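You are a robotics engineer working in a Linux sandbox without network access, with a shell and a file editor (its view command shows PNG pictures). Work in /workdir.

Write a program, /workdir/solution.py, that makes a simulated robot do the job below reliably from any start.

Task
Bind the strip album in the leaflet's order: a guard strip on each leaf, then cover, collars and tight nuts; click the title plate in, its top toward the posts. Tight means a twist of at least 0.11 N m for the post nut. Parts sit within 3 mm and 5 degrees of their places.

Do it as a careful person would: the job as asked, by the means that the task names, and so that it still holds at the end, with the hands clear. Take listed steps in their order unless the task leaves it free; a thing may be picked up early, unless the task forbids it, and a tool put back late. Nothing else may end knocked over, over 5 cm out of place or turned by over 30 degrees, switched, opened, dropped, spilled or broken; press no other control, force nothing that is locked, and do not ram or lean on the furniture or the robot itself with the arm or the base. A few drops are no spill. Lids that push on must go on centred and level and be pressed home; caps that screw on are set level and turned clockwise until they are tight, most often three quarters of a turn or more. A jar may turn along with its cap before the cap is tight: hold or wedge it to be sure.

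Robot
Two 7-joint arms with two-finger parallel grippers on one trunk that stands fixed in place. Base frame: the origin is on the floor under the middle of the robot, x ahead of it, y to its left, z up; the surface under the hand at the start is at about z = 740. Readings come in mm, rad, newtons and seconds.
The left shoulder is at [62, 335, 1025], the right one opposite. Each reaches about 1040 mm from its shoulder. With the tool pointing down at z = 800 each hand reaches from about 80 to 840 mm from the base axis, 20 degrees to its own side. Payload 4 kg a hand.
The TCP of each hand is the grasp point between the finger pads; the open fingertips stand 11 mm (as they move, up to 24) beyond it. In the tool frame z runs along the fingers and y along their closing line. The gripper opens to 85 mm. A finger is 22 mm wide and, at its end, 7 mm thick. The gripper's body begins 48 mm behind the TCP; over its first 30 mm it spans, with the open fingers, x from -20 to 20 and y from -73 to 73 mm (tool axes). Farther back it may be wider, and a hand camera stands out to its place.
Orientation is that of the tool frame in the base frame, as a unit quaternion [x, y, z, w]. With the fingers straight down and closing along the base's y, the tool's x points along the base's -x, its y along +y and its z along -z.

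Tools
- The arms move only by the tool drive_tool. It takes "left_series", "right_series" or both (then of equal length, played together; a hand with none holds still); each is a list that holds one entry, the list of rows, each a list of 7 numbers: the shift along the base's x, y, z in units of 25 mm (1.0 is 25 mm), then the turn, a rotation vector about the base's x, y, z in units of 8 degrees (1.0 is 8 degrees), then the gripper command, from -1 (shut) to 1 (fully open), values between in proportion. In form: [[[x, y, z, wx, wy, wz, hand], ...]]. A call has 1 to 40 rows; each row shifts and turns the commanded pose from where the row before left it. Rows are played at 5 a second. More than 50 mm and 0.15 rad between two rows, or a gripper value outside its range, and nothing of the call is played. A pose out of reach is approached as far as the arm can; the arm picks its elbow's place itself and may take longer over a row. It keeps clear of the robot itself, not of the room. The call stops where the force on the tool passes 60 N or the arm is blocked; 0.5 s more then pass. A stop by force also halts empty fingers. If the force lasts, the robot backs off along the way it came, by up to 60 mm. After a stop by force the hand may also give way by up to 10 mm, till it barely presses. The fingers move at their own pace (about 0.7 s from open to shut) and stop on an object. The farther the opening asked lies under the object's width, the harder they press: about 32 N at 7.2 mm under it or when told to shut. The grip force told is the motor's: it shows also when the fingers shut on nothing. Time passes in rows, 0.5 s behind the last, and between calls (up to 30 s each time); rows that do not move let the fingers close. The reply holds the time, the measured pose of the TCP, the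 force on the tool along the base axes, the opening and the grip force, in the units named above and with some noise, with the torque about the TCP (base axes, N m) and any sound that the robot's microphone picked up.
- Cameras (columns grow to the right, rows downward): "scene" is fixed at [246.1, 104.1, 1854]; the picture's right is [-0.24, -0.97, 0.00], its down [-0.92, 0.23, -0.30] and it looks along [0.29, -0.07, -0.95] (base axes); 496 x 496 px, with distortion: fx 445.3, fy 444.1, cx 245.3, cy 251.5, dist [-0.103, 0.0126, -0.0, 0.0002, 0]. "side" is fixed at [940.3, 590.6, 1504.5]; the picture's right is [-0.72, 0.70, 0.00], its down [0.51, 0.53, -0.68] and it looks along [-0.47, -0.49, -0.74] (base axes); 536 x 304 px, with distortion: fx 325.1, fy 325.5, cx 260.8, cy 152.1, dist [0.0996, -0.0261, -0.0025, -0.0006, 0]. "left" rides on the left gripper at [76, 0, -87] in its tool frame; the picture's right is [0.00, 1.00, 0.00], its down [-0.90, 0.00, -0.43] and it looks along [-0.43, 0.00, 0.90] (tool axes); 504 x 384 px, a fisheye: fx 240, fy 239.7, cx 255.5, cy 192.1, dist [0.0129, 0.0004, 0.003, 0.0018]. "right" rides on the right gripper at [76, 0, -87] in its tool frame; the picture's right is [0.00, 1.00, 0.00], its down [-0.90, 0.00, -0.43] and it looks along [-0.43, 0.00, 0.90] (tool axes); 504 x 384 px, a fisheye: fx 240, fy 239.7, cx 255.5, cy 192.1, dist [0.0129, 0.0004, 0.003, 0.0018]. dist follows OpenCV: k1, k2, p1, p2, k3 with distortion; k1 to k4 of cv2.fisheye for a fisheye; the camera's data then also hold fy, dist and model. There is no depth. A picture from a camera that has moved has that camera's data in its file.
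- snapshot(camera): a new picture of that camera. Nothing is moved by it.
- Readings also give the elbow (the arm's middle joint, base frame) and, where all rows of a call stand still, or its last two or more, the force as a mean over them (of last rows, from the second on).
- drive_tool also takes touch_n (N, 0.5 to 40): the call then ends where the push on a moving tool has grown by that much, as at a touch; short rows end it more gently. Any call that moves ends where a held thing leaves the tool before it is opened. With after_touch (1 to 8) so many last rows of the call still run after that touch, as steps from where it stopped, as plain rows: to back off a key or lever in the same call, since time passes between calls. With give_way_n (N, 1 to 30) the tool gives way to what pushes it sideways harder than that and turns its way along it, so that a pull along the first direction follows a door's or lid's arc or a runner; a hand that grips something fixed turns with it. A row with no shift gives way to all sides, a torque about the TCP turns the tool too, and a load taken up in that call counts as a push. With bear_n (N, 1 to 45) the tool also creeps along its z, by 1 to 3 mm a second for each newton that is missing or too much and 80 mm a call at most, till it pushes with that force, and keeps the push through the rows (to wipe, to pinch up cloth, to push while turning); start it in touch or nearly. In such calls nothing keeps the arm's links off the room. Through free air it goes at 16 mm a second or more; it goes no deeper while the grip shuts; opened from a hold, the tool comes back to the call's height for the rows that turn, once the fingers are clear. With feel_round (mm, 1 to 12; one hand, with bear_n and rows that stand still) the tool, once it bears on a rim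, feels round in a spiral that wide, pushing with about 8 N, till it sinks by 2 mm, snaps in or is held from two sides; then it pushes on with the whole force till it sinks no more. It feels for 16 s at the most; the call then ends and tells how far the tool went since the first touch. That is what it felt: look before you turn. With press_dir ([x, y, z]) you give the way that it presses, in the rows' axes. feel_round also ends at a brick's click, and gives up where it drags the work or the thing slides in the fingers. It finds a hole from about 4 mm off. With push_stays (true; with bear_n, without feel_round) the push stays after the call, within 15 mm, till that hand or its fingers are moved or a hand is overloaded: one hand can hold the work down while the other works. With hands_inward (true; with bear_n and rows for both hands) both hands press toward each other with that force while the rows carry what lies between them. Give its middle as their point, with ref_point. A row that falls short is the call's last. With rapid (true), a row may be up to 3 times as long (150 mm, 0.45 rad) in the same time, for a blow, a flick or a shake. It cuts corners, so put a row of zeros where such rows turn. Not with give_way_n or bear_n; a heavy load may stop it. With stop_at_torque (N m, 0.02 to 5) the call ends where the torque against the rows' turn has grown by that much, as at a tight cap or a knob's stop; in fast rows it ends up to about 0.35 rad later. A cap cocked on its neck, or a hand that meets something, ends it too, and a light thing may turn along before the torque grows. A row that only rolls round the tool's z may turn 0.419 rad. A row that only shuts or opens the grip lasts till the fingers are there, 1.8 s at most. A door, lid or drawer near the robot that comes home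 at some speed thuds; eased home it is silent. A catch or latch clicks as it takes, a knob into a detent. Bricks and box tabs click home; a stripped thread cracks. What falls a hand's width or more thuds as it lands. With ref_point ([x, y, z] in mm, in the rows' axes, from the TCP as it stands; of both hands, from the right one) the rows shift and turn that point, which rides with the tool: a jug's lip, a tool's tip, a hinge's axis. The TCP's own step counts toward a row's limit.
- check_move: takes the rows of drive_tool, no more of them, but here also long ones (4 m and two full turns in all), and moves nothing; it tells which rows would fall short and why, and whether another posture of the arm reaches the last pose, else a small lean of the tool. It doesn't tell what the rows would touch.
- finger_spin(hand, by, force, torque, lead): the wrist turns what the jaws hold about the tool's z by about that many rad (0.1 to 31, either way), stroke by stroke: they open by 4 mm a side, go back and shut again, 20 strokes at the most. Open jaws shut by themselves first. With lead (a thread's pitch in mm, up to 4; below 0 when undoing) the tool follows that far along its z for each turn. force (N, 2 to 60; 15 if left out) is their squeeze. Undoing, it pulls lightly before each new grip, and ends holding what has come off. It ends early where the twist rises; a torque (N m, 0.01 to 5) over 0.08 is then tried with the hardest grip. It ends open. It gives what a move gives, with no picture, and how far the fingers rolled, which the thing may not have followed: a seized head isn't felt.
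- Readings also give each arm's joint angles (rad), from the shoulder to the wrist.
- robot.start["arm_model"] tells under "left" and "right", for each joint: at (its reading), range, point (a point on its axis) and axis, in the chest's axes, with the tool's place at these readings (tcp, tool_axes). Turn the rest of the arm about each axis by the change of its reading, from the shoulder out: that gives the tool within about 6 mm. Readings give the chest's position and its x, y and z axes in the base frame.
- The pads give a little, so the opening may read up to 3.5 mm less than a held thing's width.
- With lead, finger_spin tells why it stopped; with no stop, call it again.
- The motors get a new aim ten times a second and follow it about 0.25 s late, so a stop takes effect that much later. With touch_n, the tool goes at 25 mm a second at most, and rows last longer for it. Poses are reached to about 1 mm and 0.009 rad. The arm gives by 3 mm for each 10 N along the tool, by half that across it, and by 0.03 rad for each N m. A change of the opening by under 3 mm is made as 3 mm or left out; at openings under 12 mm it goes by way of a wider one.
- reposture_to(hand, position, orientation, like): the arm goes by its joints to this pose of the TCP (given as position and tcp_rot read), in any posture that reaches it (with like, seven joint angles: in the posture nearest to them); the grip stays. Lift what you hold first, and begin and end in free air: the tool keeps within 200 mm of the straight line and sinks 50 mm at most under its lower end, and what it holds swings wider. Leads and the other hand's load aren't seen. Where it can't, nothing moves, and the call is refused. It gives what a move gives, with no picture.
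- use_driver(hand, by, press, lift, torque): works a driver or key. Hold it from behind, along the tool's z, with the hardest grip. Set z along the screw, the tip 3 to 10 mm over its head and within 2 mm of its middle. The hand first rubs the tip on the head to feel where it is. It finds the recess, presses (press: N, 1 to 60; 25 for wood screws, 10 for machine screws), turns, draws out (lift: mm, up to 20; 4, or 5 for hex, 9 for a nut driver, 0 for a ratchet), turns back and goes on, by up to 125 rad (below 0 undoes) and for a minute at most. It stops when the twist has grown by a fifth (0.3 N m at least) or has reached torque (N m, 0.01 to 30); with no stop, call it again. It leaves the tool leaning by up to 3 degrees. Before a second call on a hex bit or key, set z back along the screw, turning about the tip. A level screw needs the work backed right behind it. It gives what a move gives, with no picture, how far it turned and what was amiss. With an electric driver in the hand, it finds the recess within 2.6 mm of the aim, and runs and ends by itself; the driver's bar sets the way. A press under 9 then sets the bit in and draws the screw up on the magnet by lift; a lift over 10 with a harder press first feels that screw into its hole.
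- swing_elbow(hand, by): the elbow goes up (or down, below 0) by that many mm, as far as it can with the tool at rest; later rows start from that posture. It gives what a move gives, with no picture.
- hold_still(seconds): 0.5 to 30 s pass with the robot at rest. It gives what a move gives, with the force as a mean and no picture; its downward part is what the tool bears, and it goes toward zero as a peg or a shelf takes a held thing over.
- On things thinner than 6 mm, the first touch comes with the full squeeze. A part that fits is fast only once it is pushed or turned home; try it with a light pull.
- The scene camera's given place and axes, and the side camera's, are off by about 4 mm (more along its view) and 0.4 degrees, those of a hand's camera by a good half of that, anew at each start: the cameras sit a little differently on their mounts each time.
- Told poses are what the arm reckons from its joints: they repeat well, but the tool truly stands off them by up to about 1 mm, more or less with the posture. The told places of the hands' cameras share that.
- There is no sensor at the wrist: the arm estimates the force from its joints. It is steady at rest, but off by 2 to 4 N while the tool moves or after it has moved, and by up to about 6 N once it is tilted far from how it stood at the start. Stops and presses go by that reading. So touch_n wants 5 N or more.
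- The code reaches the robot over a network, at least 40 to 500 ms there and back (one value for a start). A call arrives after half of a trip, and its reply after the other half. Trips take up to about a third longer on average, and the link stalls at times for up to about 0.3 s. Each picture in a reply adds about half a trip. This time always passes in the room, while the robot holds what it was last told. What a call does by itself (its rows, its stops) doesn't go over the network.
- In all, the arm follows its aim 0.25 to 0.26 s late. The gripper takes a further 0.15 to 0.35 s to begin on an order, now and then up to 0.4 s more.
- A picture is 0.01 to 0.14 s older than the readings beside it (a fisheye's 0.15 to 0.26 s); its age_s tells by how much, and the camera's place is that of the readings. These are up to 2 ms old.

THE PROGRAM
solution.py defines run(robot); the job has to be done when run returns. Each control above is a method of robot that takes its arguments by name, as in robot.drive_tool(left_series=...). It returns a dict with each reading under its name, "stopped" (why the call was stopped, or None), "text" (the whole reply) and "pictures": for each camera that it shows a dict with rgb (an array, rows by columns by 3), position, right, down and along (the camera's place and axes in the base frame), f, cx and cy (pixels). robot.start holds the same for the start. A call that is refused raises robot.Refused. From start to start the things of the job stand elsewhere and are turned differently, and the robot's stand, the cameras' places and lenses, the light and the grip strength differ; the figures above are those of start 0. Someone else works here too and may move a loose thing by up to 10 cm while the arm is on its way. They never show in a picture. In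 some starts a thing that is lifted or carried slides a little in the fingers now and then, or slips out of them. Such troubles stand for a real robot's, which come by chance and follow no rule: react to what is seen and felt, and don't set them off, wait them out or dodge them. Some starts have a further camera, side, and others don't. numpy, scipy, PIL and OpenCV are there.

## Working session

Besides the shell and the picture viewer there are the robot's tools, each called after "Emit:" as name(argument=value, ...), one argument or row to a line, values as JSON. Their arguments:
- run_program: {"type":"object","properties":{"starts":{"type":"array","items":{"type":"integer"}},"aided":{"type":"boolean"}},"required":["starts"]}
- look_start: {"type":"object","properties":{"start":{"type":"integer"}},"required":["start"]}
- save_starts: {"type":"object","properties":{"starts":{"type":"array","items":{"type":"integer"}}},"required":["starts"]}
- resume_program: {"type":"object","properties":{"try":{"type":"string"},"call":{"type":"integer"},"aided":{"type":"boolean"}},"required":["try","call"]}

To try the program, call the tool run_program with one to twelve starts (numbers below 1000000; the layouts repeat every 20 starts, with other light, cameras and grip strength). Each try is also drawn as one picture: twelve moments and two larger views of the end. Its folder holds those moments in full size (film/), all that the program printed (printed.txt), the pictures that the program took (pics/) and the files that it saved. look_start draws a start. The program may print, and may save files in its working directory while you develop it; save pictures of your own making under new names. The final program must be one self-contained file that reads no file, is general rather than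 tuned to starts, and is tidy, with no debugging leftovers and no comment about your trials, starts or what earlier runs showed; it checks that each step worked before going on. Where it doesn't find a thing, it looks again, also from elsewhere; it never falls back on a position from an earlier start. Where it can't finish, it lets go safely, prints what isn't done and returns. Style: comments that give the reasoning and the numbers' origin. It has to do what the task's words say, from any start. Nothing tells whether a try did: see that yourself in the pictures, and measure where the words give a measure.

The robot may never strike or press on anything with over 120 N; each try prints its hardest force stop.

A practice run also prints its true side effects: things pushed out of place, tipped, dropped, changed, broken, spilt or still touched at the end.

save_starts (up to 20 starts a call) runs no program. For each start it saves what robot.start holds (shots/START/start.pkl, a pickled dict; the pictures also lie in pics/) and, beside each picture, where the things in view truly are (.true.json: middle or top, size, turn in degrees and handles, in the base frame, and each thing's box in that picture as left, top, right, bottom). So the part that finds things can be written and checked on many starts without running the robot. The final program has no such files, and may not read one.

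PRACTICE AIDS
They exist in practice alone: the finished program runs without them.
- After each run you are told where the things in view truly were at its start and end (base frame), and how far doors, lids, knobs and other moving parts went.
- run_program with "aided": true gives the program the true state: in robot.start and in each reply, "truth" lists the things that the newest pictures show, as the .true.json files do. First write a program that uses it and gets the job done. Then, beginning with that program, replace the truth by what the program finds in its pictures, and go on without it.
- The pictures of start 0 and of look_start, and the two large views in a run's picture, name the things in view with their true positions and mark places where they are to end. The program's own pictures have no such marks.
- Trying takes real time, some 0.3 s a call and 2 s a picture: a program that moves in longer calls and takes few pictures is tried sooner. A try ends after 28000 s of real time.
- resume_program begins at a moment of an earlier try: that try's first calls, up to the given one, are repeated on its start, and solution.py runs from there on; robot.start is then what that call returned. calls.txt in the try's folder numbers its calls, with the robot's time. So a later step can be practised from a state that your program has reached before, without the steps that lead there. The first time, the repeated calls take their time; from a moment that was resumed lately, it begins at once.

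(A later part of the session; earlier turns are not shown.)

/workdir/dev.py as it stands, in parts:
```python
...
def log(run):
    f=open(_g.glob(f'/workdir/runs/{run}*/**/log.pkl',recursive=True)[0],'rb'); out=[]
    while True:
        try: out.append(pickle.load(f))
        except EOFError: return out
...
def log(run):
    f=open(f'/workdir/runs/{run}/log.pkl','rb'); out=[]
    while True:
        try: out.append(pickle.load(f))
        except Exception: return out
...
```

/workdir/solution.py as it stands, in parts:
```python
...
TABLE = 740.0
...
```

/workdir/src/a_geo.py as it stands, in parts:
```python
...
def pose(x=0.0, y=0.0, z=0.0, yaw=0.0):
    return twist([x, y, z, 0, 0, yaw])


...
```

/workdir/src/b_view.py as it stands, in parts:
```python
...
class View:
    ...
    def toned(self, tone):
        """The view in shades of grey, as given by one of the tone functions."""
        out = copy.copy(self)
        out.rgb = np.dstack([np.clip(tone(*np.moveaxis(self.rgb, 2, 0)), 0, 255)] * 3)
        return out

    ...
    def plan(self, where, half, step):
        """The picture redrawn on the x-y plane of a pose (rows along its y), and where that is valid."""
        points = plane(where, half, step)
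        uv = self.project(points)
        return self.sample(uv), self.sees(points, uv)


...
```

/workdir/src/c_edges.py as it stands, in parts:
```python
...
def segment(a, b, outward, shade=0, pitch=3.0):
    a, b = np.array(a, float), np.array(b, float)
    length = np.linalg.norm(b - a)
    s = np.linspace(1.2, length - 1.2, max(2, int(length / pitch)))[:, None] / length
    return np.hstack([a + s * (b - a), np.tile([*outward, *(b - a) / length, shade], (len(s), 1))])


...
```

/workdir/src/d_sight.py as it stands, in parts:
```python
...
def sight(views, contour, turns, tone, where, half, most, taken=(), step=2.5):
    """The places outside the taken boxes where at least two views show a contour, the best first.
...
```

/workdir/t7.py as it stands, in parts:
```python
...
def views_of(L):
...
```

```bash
    for layer, leaf in enumerate(LEAVES):
        yield leaf, [pose(0, 0, 8 + 6 * layer)]
        yield STRIP, [pose(0, 20, 10 + 6 * layer)]
    yield COVER, [pose(0, 0, 44)]
    yield PLATE, [pose(0, -9, 47)]
    for kind, z in ((COLLAR, 51), (COLLAR, 51), (NUT, 58.7), (NUT, 58.7)):
        yield kind, [pose(*post, z) for post in POSTS]


# A stroke of the wrist stays 37 degrees short of its stops. The posts have a pitch of 0.8 mm.
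STROKE, PITCH = 276.0, 0.8
# Half as much again as the 0.11 N m that count as tight.
TORQUE = 0.16


class Job:
    """Puts the album together, step by step, and repeats a step that did not work."""

    def __init__(self, robot):
        self.robot, self.todo, self.album = robot, list(steps()), None
        self.bench = Bench(robot, [BOARD] + [kind for kind, _ in self.todo])

    def run(self):
        self.prepare()
        while self.todo:
            kind, seats = self.todo[0]
            self.add(kind, [seat for seat in seats if not any(
                other is kind and np.allclose(seat, taken) for other, taken in self.album.parts)])
            self.todo.pop(0)
            if kind is PLATE:
                # The racks are empty now, so no collar or nut is hidden under a leaf any more.
                self.bench.survey()

    # -------- the board

    def prepare(self):
        bench = self.bench
        self.find_board()
        for kind, where in bench.lying:
            if kind.base:
                x = 17 if kind in (COVER, PLATE) else 32
                bench.rails += [(levelled(where @ pose(side * x), TABLE), (10, kind.width + 40, RAIL)) for side in (1, -1)]
        for arm in sorted(bench.arms, key=lambda arm: apart(arm.pose, self.album.pose)):
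            self.calibrate(arm)
        for _ in range(3):
            if self.workable(self.album.pose, 4):
                break
            self.draw_board_near()

    def find_board(self):
        """From afar the board and the cover look alike; close up, the posts and the recess tell them apart."""
        bench = self.bench
        for _ in range(3):
            bench.survey()
            slabs = sorted(bench.known(BOARD) + bench.known(COVER), key=lambda where: abs(where[1, 3]))
            for slab in slabs:
                view = bench.view_of(slab, TABLE + 125)
                board, cover = (measure(view, kind, at_height(slab, TABLE + kind.base)) for kind in (BOARD, COVER))
                if board.support > max(FOUND, cover.support):
                    bench.lying = [(COVER if k is BOARD else k, where) for k, where in bench.lying if where is not slab]
                    self.album = bench.album = Album(levelled(board.pose, TABLE))
                    bench.wanted[BOARD] = 0
                    return
        raise Trouble("the back board is not to be seen")

    def calibrate(self, arm):
        """A camera sits up to 6 mm off its told place, and a hole allows 1.3. Views of the board from
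        all sides give both the camera's mount and the board's pose: first by the outline alone, which
        cannot be mistaken from far off, then with the posts."""
        for _ in range(3):
            views = []
            for above in sorted((self.album.pose @ pose(0, 0, 125, yaw) for yaw in range(0, 360, 90)), key=arm.winding):
                if arm.strain(above) < 150:
                    self.bench.travel(arm, above, gap=85)
                    views.append(arm.look())
            guess = levelled(measure(views[-1], BOARD, self.album.pose).pose, TABLE)
            rough = fit(views, board_outline, guess, [5, 5, 0.3, 0, 0, 5], (16, 12, 8, 5), [4, 4, 3, 0, 0, 0.3])
            for view in views:
                view.pose = view.pose @ rough.fix
            fine = max((fit(views, board_edges, where, [5, 5, 0.3, 0, 0, 5], (6, 5, 4, 3, 2, 1.5), [2, 2, 3, 0.3, 0.3, 0.3])
                        for where in (rough.pose, rough.pose @ FLIP)), key=lambda found: found.support)
            note("calibrate", arm.name, fmt(fine.pose), round(fine.support, 2), six(rough.fix @ fine.fix))  # DEV
            if fine.support > 0.5:
                arm.mount, self.album.pose = arm.mount @ rough.fix @ fine.fix, levelled(fine.pose, TABLE)
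                note("mount", arm.name, arm.mount.tolist())  # DEV
                return
            self.album.pose = (self.bench.look_around(BOARD, self.album.pose) + [self.album.pose])[0]
            self.album.pose[2, 3] = TABLE
        raise Trouble(f"the {arm.name} camera does not show the board clearly")

    def workable(self, board, spare):
        """Whether both arms reach over the board's middle, and at least one over each post."""
        def margins(x, y):
            return [arm.margin(levelled(board @ pose(x, y), CLEAR)) for arm in self.bench.arms]

        return min(margins(0, 0) + margins(0, 20) + [max(margins(*post)) for post in POSTS]) > spare

    def draw_board_near(self):
        """Shifts the board by as little as it takes to have it within reach. Meanwhile it is a loose part."""
        bench = self.bench
        bench.album = None
        bench.lying.insert(0, (BOARD, self.album.pose))
        try:
            arm, _ = bench.pick(BOARD, bench.arms, self.album.pose)
            bench.set_down(arm, lambda spot: self.workable(spot, 7))
        except Trouble as trouble:
            print(f"Shifting the board: {trouble}.")
            bench.recover()
        self.album.pose = levelled((bench.known(BOARD) + [self.album.pose])[0], TABLE)
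        bench.forget(BOARD, self.album.pose)
        bench.album = self.album
        self.find_album()

    def find_album(self):
        """Looks for the album with an empty hand, where it was and then around there."""
        def guesses():
            yield last_seen
            for layer in self.bench.look_around(kind, last_seen):
                layer = min((layer, layer @ FLIP), key=lambda t: abs(wrap(yaw_of(t) - yaw_of(last_seen))))
                yield levelled(layer @ inv(seat), TABLE)

        (kind, seat), last_seen = self.album.top(), self.album.pose
        for self.album.pose in guesses():
            if self.album.track(self.bench.view_of(self.album.pose, TABLE + 125)):
                return
        self.album.pose = last_seen
        raise Trouble("the album is not to be seen")

    # -------- one step

    def add(self, kind, seats):
        for attempt in range(8):
            try:
                note("==", kind.name, attempt)  # DEV
                self.bench.recover()
                # A part that left the fingers early may be in place all the same. A plate that would not click is laid anew.
                placed = attempt and kind is not PLATE and self.placed(kind, seats)
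                if not placed:
                    self.bring(kind, seats, attempt)
                    placed = self.placed(kind, seats)
                if not placed:
                    raise Trouble(f"the {kind.name} is not in its place")
                seat, rise = placed
                if kind is PLATE:
                    self.click(seat)
                if kind is NUT:
                    self.tighten(seat, rise)
            except Trouble as trouble:
                print(f"Once more: {trouble}.")
                note("TROUBLE", trouble)  # DEV
            else:
                self.bench.forget(kind, self.album.pose @ seat)
                self.bench.wanted[kind] -= 1
                self.album.parts.append((kind, seat))
                return
        raise Trouble(f"the {kind.name} would not go on")

    def bring(self, kind, seats, attempt):
        """Fetches a part, measures it and the album in one picture, and puts it on."""
        def margin(arm, seat):
            return arm.margin(levelled(album.pose @ seat, CLEAR))

        def hand_at(height):
            return at_height(album.pose @ seat, TABLE + height) @ inv(arm.held)

        bench, album = self.bench, self.album
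        takers = [arm for arm in bench.arms if any(margin(arm, seat) > 0 for seat in seats)]
        arm = bench.fetch(kind, takers, album.pose @ seats[0])
        seat = max(seats, key=lambda seat: margin(arm, seat))
        if kind.round:
            # Closing along the spine keeps the fingers off the title plate.
            seat = min((seat @ pose(yaw=yaw) for yaw in (90, -90)), key=lambda s: arm.strain(album.pose @ s))
        # The load waits beside its seat, so that the camera sees the posts past it.
        above = hand_at(POST_TOP + 12)
        if kind.long:
            sides = [pose(*(y - seat[1, 3]) * album.pose[:3, 1]) @ above for y in (-85, 105)]
            bench.travel(arm, min(sides, key=lambda t: np.linalg.norm(t[:3, 3] - arm.shoulder)))
        else:
            bench.travel(arm, above @ pose(30))
        if not album.track(arm.look_at_load(), by_posts=kind is not PLATE):
            bench.set_down(arm)
            self.find_album()
            raise Trouble("the album was not where it had been")
        if kind is NUT:
            seat = seat @ pose(yaw=STROKE / 2 - arm.winding(album.pose @ seat))
        entry = album.height() if kind is PLATE else POST_TOP
        arm.go(hand_at(POST_TOP + 12), hand_at(entry + 5), step=20)
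        view = arm.look_at_load()
        if kind is PLATE:
            album.track(view, by_posts=False)
        arm.go(hand_at(entry + 2.5))
        if kind is PLATE:
            self.lay_in(arm, hand_at(seat[2, 3]))
        elif kind is NUT:
            self.start_nut(arm)
        else:
            self.thread(arm, hand_at, seat[2, 3], attempt)
        bench.release(arm)

    def thread(self, arm, hand_at, home, attempt):
        """Lowers a part over the posts. A hole has 1.3 mm of play on a post's thread and 0.7 below the
        thread's shoulder. A part caught at one end swings between the pads before the wrist feels
        anything, so the entry is checked by eye."""
        if attempt:
            arm.wriggle(POST_TOP + 2.5 - 60, 1.0 + 0.2 * attempt)
        else:
            arm.push(hand_at(60), step=2)
        arm.look_at_load()
        part = arm.pose @ arm.held
        note("  entered", round(part[2, 3] + 50 * abs(part[2, 0]) - TABLE, 1))  # DEV
        if part[2, 3] + 50 * abs(part[2, 0]) > TABLE + 63:
            raise Trouble(f"the {arm.load.name} caught on a post")
        # The fingertips stay 1.5 mm above the stack; a part that they reach under slides down the rest.
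        end = hand_at(home)
        end[2, 3] = max(end[2, 3], TABLE + self.album.height() + 1.5 + reach(arm.gap))
        for radius in (0.8, 1.1, 1.4, 1.7):
            arm.wriggle(5, radius)
            if arm.feel(at_height(arm.aim, end[2, 3]), step=3) < 2.5:
                return
        raise Trouble(f"the {arm.load.name} sticks on the posts")

    def lay_in(self, arm, home):
        """The plate sinks 3.3 mm into its recess before the catches stop it; on the rim it stays 4 mm high."""
        arm.heard = ""
        for radius in (0.8, 1.3, 1.8, None):
            if arm.feel(pose(z=-9) @ home, force=6, step=1) < 9 + 2.3:
                return
            if radius:
                arm.wriggle(5, radius)
                arm.push(at_height(arm.aim, arm.pose[2, 3]))
        raise Trouble("the title plate stays on the rim of its recess")

    def start_nut(self, arm):
        """Sets a nut on its post and gives it one stroke about its own axis, under a push of 4 N."""
        arm.feel(pose(z=-14) @ arm.aim, force=6, step=1)
        arm.wriggle(3, 0.7)
        nut = arm.aim @ arm.held
        arm.push(*(nut @ pose(yaw=-yaw) @ inv(arm.held) for yaw in np.linspace(0, STROKE, 13)[1:]))
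        arm.push(pose(z=2.4) @ arm.aim)

    def placed(self, kind, seats):
        """Looks, from up to three places, whether a part is on the seat where it was let go.
        If so, gives that seat and how far the part stands above it."""
        album = self.album
        for seat in seats:
            if any(apart(album.pose @ seat, where) < 15 for where in self.bench.known(kind)):
                for offset in ((0, 0), (0, -50), (0, 50)):
                    view = self.bench.view_of(album.pose @ seat @ pose(*offset, 0, 90 if kind.round else 0))
                    rise = self.rise_of(view, kind, seat)
                    if rise is not None and (rise < 3 or kind is NUT):
                        return seat, rise
        return None

    def rise_of(self, view, kind, seat):
        """How far a part stands above its seat, or None if it is not there. A small part's height shows
        as parallax against the album, since its post or its recess keeps it from moving sideways."""
        if kind.long:
            return 0.0 if self.album.track(view, (kind, seat)) else None
        view.blockers = [(self.album.pose @ seat, np.add(kind.size, (0, 0, 5)))]
        if not self.album.track(view, by_posts=kind is not PLATE):
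            return None
        view.blockers, home = [], self.album.pose @ seat
        found = match(view, kind, (home @ pose(z=z) for z in (0, 3, 6)), [0.3, 0.3, 4, 0, 0, 0 if kind.round else 1])
        note("  rise", kind.name, six(inv(home) @ found.pose), round(found.support, 2))  # DEV
        return found.pose[2, 3] - home[2, 3] if found.support > 0.5 and apart(found.pose, home) < 2.5 else None

    def click(self, seat):
        """Presses the plate with shut fingertips. Its catches take at 22 N; the arm yields 1 mm for each 1.2 N."""
        top = self.album.pose @ seat @ pose(z=PLATE.height + reach(0))
        arm = self.bench.nearest_arm(top)
        top = max((top, top @ FLIP), key=lambda t: t[:3, 1] @ arm.pose[:3, 1])
        for force in (30, 42):
            self.bench.travel(arm, pose(z=7) @ top, gap=0)
            arm.feel(pose(z=-force) @ top, force=force, step=1.3)
            note("  click", arm.heard)  # DEV
            if "snap" in arm.heard or "click" in arm.heard:
                return
        raise Trouble("the title plate did not click")

    def tighten(self, seat, rise):
        """Runs a nut down in whole strokes of the wrist. The last 1.2 mm, which is as well as its height
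        is known, are left to finger_spin: that feels the twist rise."""
        lead = PITCH * STROKE / 360
        for _ in range(4):
            nut = self.album.pose @ seat @ pose(z=rise)
            arm = self.bench.nearest_arm(nut)
            hand = pose(*apply(nut, (NUT.bite + reach(NUT.width)) * UP), arm.easy_yaw(nut) + STROKE / 2)
            self.bench.travel(arm, pose(z=15) @ hand, gap=30)
            if arm.feel(hand) > 3:
                raise Trouble("the fingers do not pass the nut")
            for _ in range(int((rise - 1.2) / lead)):
                # A light grip slips before it overturns the nut or drags the album round.
                arm.jaws(NUT.width - 3.5)
                arm.push(hand @ pose(z=-3), hand @ pose(0, 0, -3, -STROKE), hand @ pose(0, 0, -lead, -STROKE))
                arm.jaws(30)
                hand = hand @ pose(z=-lead)
                arm.go(hand)
            arm.read(self.robot.finger_spin(hand=arm.name, by=16, force=15, torque=TORQUE, lead=PITCH))
            note("  spin", R.last.get("fingers rolled"), R.last.get("strokes"), arm.stopped, six(inv(nut) @ arm.pose))  # DEV
            arm.aim, tight = arm.pose, "rose to the torque" in arm.stopped
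            placed = self.placed(NUT, [seat])
            if not placed:
                raise Trouble("the nut has left its post")
            rise = placed[1]
            if tight and rise < 2.5:
                return
        raise Trouble("the nut does not get tight")

    def leave(self):
        """Sets down what is still held and takes the hands away."""
        for action in (self.bench.recover, self.bench.recover, *(partial(self.bench.park, arm) for arm in self.bench.arms)):
            try:
                action()
            except Trouble as trouble:
                print(f"While clearing away: {trouble}.")


def run(robot):
    job = Job(robot)
    try:
        job.run()
        print("The album is bound, the title plate is clicked in and both nuts are tight.")
    except (Trouble, robot.Refused) as trouble:
        print(f"Stopped: {trouble}. Not done: {', '.join(kind.name for kind, _ in job.todo)}.")
    job.leave()
E
sed -i 's/^from collections import Counter/from collections import Counter\nfrom functools import partial/; s/^POST_R, POST_TOP = 2.5, 65.5/POST_R, SHOULDER, POST_TOP = 2.5, 57.5, 65.5/' src/a_geo.py
python - <<'E'
p='/workdir/src/z_dev.py'; s=open(p).read()
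s=s.replace("def fmt(T): return '[%.2f %.2f %.2f yaw %.2f tilt %.2f]'","def note(*a):\n    with open('dev.txt','a') as f: print(R.n,'%.0fs'%R.clock,*a,file=f)\ndef fmt(T): return '[%.1f %.1f %.1f y%.1f t%.1f]'")
s=s.replace("def six(T): return str(untwist(T).round(2).tolist())","def six(T): return '['+' '.join('%.1f'%x for x in untwist(T))+']'")
s=s.replace("s.n=0; s.f=","s.n=0; s.clock=0; s.f=").replace("s.last=rep; return rep","s.last=rep; s.clock=rep.get('clock',s.clock); return rep")
open(p,'w').write(s)
s=open('/workdir/dev.py').read()
s+='''
QUIET=[False]
def note(*a):
    if not QUIET[0]: print(*a)
def six(T): return '['+' '.join('%.1f'%x for x in untwist(T))+']'
'''
open('/workdir/dev.py','w').write(s)
E
cat t5.py; cat > t19.py <<'E'
from t7 import *
QUIET[0]=True
MT=pickle.load(open('MT.pkl','rb'))
for s in (0,1,2,3,4,5,6,7,8,9,15):
    L=log(f'012_start{s}'); V=views_of(L); QUIET[0]=False; F=find_leaflet(V); QUIET[0]=True
    def T(n,z): return [pose(*t['centre'][:2],z,t['yaw']) for t in TR[s] if n in t['name']]
    B=T('back board',740)[0]; line=f'{s} {fmt(F)}'
    for h in ('left','right'):
        m=mount0(L,h); I=[i for i in snaps(L) if L[i][1]['camera']==h]
        views=[v for v in (lview(L,i,m) for i in I) if abs(v.hand[2,3]-865)<2]
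        b=measure(views[-1],BOARD,B@pose(7,-8,0,184)); c=measure(views[-1],COVER,B@pose(7,-8,10,184))
        guess=levelled(b.pose,TABLE)
        rough = fit(views, board_outline, guess, [5, 5, 0.3, 0, 0, 5], (16, 12, 8, 5), [4, 4, 3, 0, 0, 0.3])
        for view in views: view.pose = view.pose @ rough.fix
        fs=[fit(views, board_edges, where, [5, 5, 0.3, 0, 0, 5], (6, 5, 4, 3, 2, 1.5), [2, 2, 3, 0.3, 0.3, 0.3]) for where in (rough.pose, rough.pose @ FLIP)]
        f=max(fs,key=lambda f:f.support); m=m@rough.fix@f.fix; MT[s,h]=m
        line+=f'\n  {h} b{b.support:.2f} c{c.support:.2f} cal {fs[0].support:.2f}/{fs[1].support:.2f} {six(inv(B)@f.pose)} fix {six(rough.fix@f.fix)}'
    C=T('album cover',750)[0]; P=C@pose(0,-84)
    for i in I:
        v=lview(L,i,m)
        if v.hand[2,3]<820 and (apart(v.hand,P)<55 or apart(v.hand,C)<3):
            f=measure(v,PLATE,P@pose(5,5,0,4),[740,750]); line+=f' | pl {f.support:.2f} z{f.pose[2,3]-750:.1f} u{uprightness(v,f.pose):.2f}'
            if apart(v.hand,C)<3: line+=f' cov c{measure(v,COVER,C).support:.2f} b{measure(v,BOARD,at_height(C,740)).support:.2f}'
    print(line)
pickle.dump(MT,open('MT.pkl','wb'))
E
time python t19.py
```

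```text
from dev import *
print(cv2.__version__)
keep=pickle.load(open('plates.pkl','rb'))
def templ(font,th,W):
    ink=np.zeros((120,900),np.uint8); cv2.putText(ink,'COIL STRIPS',(10,100),font,3,255,th,cv2.LINE_AA)
    x,y,w,h=cv2.boundingRect(ink); ink=cv2.resize(ink[y:y+h,x:x+w],(int(W*4),22),interpolation=cv2.INTER_AREA)
    return cv2.GaussianBlur(np.pad(ink,3).astype(np.float32),(0,0),1)
def hp(a): return a-cv2.GaussianBlur(a,(0,0),5)
ims=[]; Ls={}
for s,i,T in keep:
    L=Ls.setdefault(s,None) or log(f'012_start{s}'); Ls={s:L}
    v=lview(L,i,mount0(L,'right'))
    im,_=v.brass().plan(T@pose(z=9),(27,6.5),.25); im=-im[::-1,:,0]
    out=[]
    for font,th in ((cv2.FONT_HERSHEY_COMPLEX,5),(cv2.FONT_HERSHEY_SIMPLEX,8)):
        sc=[max(cv2.matchTemplate(np.ascontiguousarray(hp(a)),hp(templ(font,th,W)),cv2.TM_CCOEFF_NORMED).max() for W in (44,45,46,47)) for a in (im,im[::-1,::-1])]
        out+=sc
    print(s,i,np.round(out,2))
    ims.append(up(np.clip(hp(im)/hp(im).std()*40+100,0,255).astype(np.uint8),2))
ims.append(up(np.pad(templ(cv2.FONT_HERSHEY_COMPLEX,5,45.5),14).astype(np.uint8),2))
ims.append(up(np.pad(templ(cv2.FONT_HERSHEY_SIMPLEX,8,45.5),14).astype(np.uint8),2))
save(grid(ims,3),'a')
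leaflet [1.11, 1.08, 0.99]
0 [732.00 -8.00 740.00 yaw 4.50 tilt 0.00]
  left b0.93 c0.61 cal 0.85/0.59 [0.1 -0.8 0.0 0.0 0.0 -0.4] fix [-0.8 -0.9 2.2 0.0 -0.0 0.4]
  right b0.94 c0.55 cal 0.89/0.59 [-0.5 -0.4 0.0 0.0 0.0 -0.2] fix [3.6 2.5 3.2 -0.2 0.0 0.3] | pl 0.81 z-0.0 u0.31 cov c0.92 b0.46 | pl 0.72 z0.0 u0.19 | pl 0.88 z0.0 u0.26
leaflet [1.27, 1.08, 0.95]
1 [748.00 -44.00 740.00 yaw 3.00 tilt 0.00]
  left b0.90 c0.60 cal 0.86/0.61 [-0.2 0.3 0.0 0.0 0.0 0.2] fix [-0.6 1.2 2.2 0.0 -0.0 -0.1]
  right b0.95 c0.53 cal 0.86/0.59 [-0.3 -0.4 0.0 0.0 0.0 0.3] fix [2.9 0.3 -0.3 -0.2 0.0 0.0] | pl 0.82 z-4.5 u0.08 cov c0.92 b0.47 | pl 0.83 z1.2 u0.05 | pl 0.86 z-0.0 u0.26
leaflet [1.3, 1.18, 1.11]
2 [756.00 -20.00 740.00 yaw -10.50 tilt 0.00]
  left b0.98 c0.66 cal 0.86/0.59 [1.6 0.7 0.0 0.0 0.0 0.2] fix [0.1 -0.9 3.2 0.1 -0.0 -0.2]
  right b0.98 c0.63 cal 0.78/0.56 [0.1 0.3 -0.0 0.0 0.0 0.1] fix [-3.0 1.7 -4.9 -0.2 -0.3 -0.2] | pl 0.96 z0.0 u0.19 cov c0.92 b0.46 | pl 0.93 z0.7 u0.15 | pl 0.88 z0.0 u0.24
leaflet [0.75, 0.73, 0.65]
3 [596.00 20.00 740.00 yaw -4.50 tilt 0.00]
  left b0.83 c0.60 cal 0.67/0.48 [-0.1 0.3 0.0 0.0 0.0 0.4] fix [-0.7 0.2 1.5 -0.1 0.2 0.0]
  right b0.82 c0.48 cal 0.74/0.52 [-0.5 0.3 -0.0 0.0 0.0 0.0] fix [0.5 2.4 -2.1 -0.3 0.2 0.1] | pl 0.88 z-10.0 u0.07 cov c0.85 b0.49 | pl 0.88 z-0.1 u0.12 | pl 1.00 z-0.0 u0.26
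leaflet [1.02, 0.93, 0.88]
4 [712.00 0.00 740.00 yaw 13.50 tilt 0.00]
  left b0.86 c0.62 cal 0.78/0.59 [-0.2 0.2 0.0 0.0 0.0 0.5] fix [-0.9 -1.7 4.9 -0.1 -0.1 -0.4]
  right b0.95 c0.61 cal 0.80/0.59 [-0.7 0.2 0.0 0.0 0.0 0.0] fix [-2.9 0.9 1.4 -0.2 0.2 0.0] | pl 0.96 z-0.0 u0.29 cov c0.89 b0.54 | pl 0.91 z-0.1 u0.23 | pl 0.93 z0.0 u0.26
leaflet [1.52, 1.35, 1.25]
5 [636.00 8.00 740.00 yaw -9.00 tilt 0.00]
  left b0.91 c0.65 cal 0.80/0.63 [1.1 1.3 -0.0 0.0 0.0 0.2] fix [0.3 -1.2 -4.8 -0.5 0.1 0.3]
  right b0.88 c0.53 cal 0.86/0.59 [0.2 -0.0 -0.0 0.0 0.0 -0.0] fix [1.5 -0.3 -4.6 -0.3 0.1 0.5] | pl 0.77 z-0.0 u0.23 cov c0.90 b0.53 | pl 0.90 z0.9 u0.09 | pl 0.88 z0.0 u0.20
leaflet [0.95, 0.89, 0.86]
6 [668.00 232.00 740.00 yaw -7.50 tilt 0.00]
  left b0.85 c0.63 cal 0.80/0.57 [-0.3 -0.7 0.0 0.0 0.0 0.2] fix [-0.4 -3.4 -0.5 -0.3 -0.1 0.1]
  right b0.80 c0.64 cal 0.78/0.58 [-0.2 -0.3 0.0 0.0 0.0 0.3] fix [-0.9 1.0 1.5 -0.3 0.1 -0.1] | pl 0.82 z-0.0 u0.24 cov c0.91 b0.49 | pl 0.88 z0.0 u0.17 | pl 0.91 z0.1 u0.24
leaflet [1.17, 1.13, 1.11]
7 [812.00 -112.00 740.00 yaw 15.00 tilt 0.00]
  left b0.90 c0.61 cal 0.63/0.45 [-0.2 -0.2 0.0 0.0 0.0 0.4] fix [-1.0 1.4 1.3 -0.4 0.2 -0.2]
  right b0.88 c0.56 cal 0.73/0.57 [-0.2 0.4 -0.0 0.0 0.0 -0.1] fix [2.6 -0.7 -1.9 0.1 0.1 0.3] | pl 0.94 z-0.0 u0.27 cov c0.88 b0.40 | pl 0.90 z-0.1 u0.10 | pl 0.86 z-0.0 u0.29
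leaflet [1.4, 1.24, 1.21]
8 [768.00 -4.00 740.00 yaw 3.00 tilt 0.00]
  left b0.91 c0.67 cal 0.86/0.60 [-0.3 -0.1 0.1 0.0 0.0 0.9] fix [0.1 -1.5 3.2 -0.3 0.1 -0.3]
  right b0.90 c0.58 cal 0.87/0.56 [-0.7 -0.4 0.0 0.0 0.0 -0.2] fix [2.8 1.6 3.2 -0.2 0.1 0.5] | pl 0.96 z-0.0 u0.20 cov c0.91 b0.50 | pl 0.90 z0.6 u0.14 | pl 0.88 z0.0 u0.26
leaflet [1.52, 1.3, 1.21]
9 [688.00 144.00 740.00 yaw 7.50 tilt 0.00]
  left b0.86 c0.60 cal 0.74/0.58 [-0.1 0.4 0.0 0.0 0.0 -0.6] fix [2.2 -0.5 4.6 -0.0 -0.0 0.1]
  right b0.86 c0.62 cal 0.85/0.57 [0.2 0.2 -0.0 0.0 0.0 -0.2] fix [2.1 -2.2 -2.2 -0.4 0.2 -0.0] | pl 0.94 z-4.4 u0.25 cov c0.93 b0.42 | pl 0.93 z-0.1 u0.06 | pl 0.97 z-0.1 u0.20
leaflet [1.39, 0.98, 0.84]
15 [812.00 12.00 740.00 yaw -3.00 tilt 0.00]
  left b0.94 c0.61 cal 0.83/0.61 [0.4 -0.4 0.0 0.0 0.0 -0.1] fix [1.1 0.5 1.1 -0.5 0.3 0.2]
  right b0.91 c0.61 cal 0.79/0.61 [0.1 -0.2 -0.0 0.0 0.0 -0.1] fix [2.4 -2.5 -4.6 -0.4 0.1 -0.1] | pl 0.85 z-0.1 u0.18 cov c0.91 b0.48 | pl 0.91 z-0.1 u0.18 | pl 0.97 z0.0 u0.30<stdin>:47: DeprecationWarning: 'count' is passed as positional argument

real	0m37.547s
user	0m37.117s
sys	0m0.334s
```

```bash
cd /workdir && cat > t20.py <<'E'
from t7 import *
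for s in (0,1,2,3,4,5,6,7,8,9,15):
    L=log(f'012_start{s}'); V=views_of(L)
    edge = segment((0, -212, 1), (0, 212, 1), (-1, 0, 0))
    C = sight(V, edge, np.arange(-36, 37, 1.5), paper, pose(720, 0, TABLE), (220, 240), 10, step=4)
    G=[v.toned(paper) for v in V]; out=[]
    for sc,foot,see in C:
        patches=[(pose(-18),(8,200)),(SHEET@pose(0,170),(190,90)),(SHEET@pose(-255,50),(20,40)),(SHEET@pose(255,50),(20,40))]
        pooled=[[0.] for p in patches]
        for g in G:
            tones=[im[ok,0] for im,ok in (g.plan(foot@w,h,8) for w,h in patches)]
            if len(tones[0]):
                for p,t in zip(pooled,tones): p+=list(t-np.median(tones[0]))
        m=[np.median(p) for p in pooled]
        out.append((round(float(sc+np.tanh((m[1]-max(0,*m[2:]))/40)),2),round(float(sc),2),foot[:2,3].astype(int).tolist(),np.round(m[1:]).astype(int).tolist()))
    print(s,sorted(out,reverse=True)[:4])
E
python t20.py
```

```text
0 [(1.73, 0.8, [732, -8], [73, 5, 4]), (1.64, 0.73, [724, -24], [69, 7, -2]), (1.43, 0.53, [744, -44], [72, 12, -14]), (1.15, 0.59, [500, 240], [26, -43, -8])]
1 [(1.73, 0.76, [748, -44], [87, 6, 0]), (1.55, 0.73, [752, 56], [86, -3, 39]), (1.45, 0.56, [740, -64], [83, 27, 1]), (0.79, 0.53, [536, 24], [20, 10, -41])]
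2 [(1.7, 0.78, [756, -20], [66, -3, -6]), (1.23, 0.56, [772, 16], [62, -14, 30]), (1.18, 0.54, [716, -240], [30, -13, -35]), (1.15, 0.78, [544, 240], [15, -7, -21])]
3 [(1.77, 0.93, [596, 20], [136, 88, 78]), (1.69, 0.79, [588, 36], [141, 83, 73]), (1.3, 0.67, [500, 112], [84, 54, -18]), (1.15, 0.6, [608, -236], [27, 3, -83])]
4 [(1.82, 0.95, [712, 0], [94, 41, -3]), (1.8, 0.91, [716, 24], [99, 43, -1]), (1.45, 0.66, [696, 28], [84, 41, 5]), (0.62, 0.51, [688, 164], [21, 17, -15])]
5 [(1.89, 0.94, [636, 8], [73, -7, -7]), (1.66, 0.71, [628, 16], [73, -5, -5]), (1.47, 0.64, [920, 236], [196, 149, 147]), (1.45, 0.66, [932, 200], [204, 160, 162])]
6 [(1.51, 0.64, [804, 64], [98, -6, 45]), (0.82, 0.81, [792, -16], [93, 92, 10]), (0.58, 0.6, [796, -36], [94, 95, -8]), (0.3, 0.71, [656, 204], [5, 23, -1])]
7 [(1.92, 0.97, [672, -20], [115, 43, 5]), (1.61, 0.89, [668, 36], [114, 30, 78]), (1.53, 0.62, [672, 60], [86, 1, 25]), (1.24, 0.65, [668, -44], [113, 86, 8])]
8 [(1.85, 0.88, [768, -4], [95, 13, 2]), (1.61, 0.82, [772, 92], [90, -1, 47]), (1.45, 0.5, [780, 148], [74, -12, -57]), (1.18, 0.62, [784, -20], [96, 71, 2])]
9 [(1.93, 0.96, [688, 144], [103, 20, -8]), (1.79, 0.83, [700, 124], [102, 25, -11]), (1.65, 0.68, [676, 164], [103, 21, -7]), (1.44, 0.54, [740, -88], [66, 7, -16])]
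15 [(1.63, 0.83, [812, 12], [66, 23, 7]), (1.15, 0.55, [832, 204], [39, 12, -60]), (0.99, 0.62, [824, 232], [15, 0, -59]), (0.97, 0.56, [580, 184], [18, 0, -12])]
```

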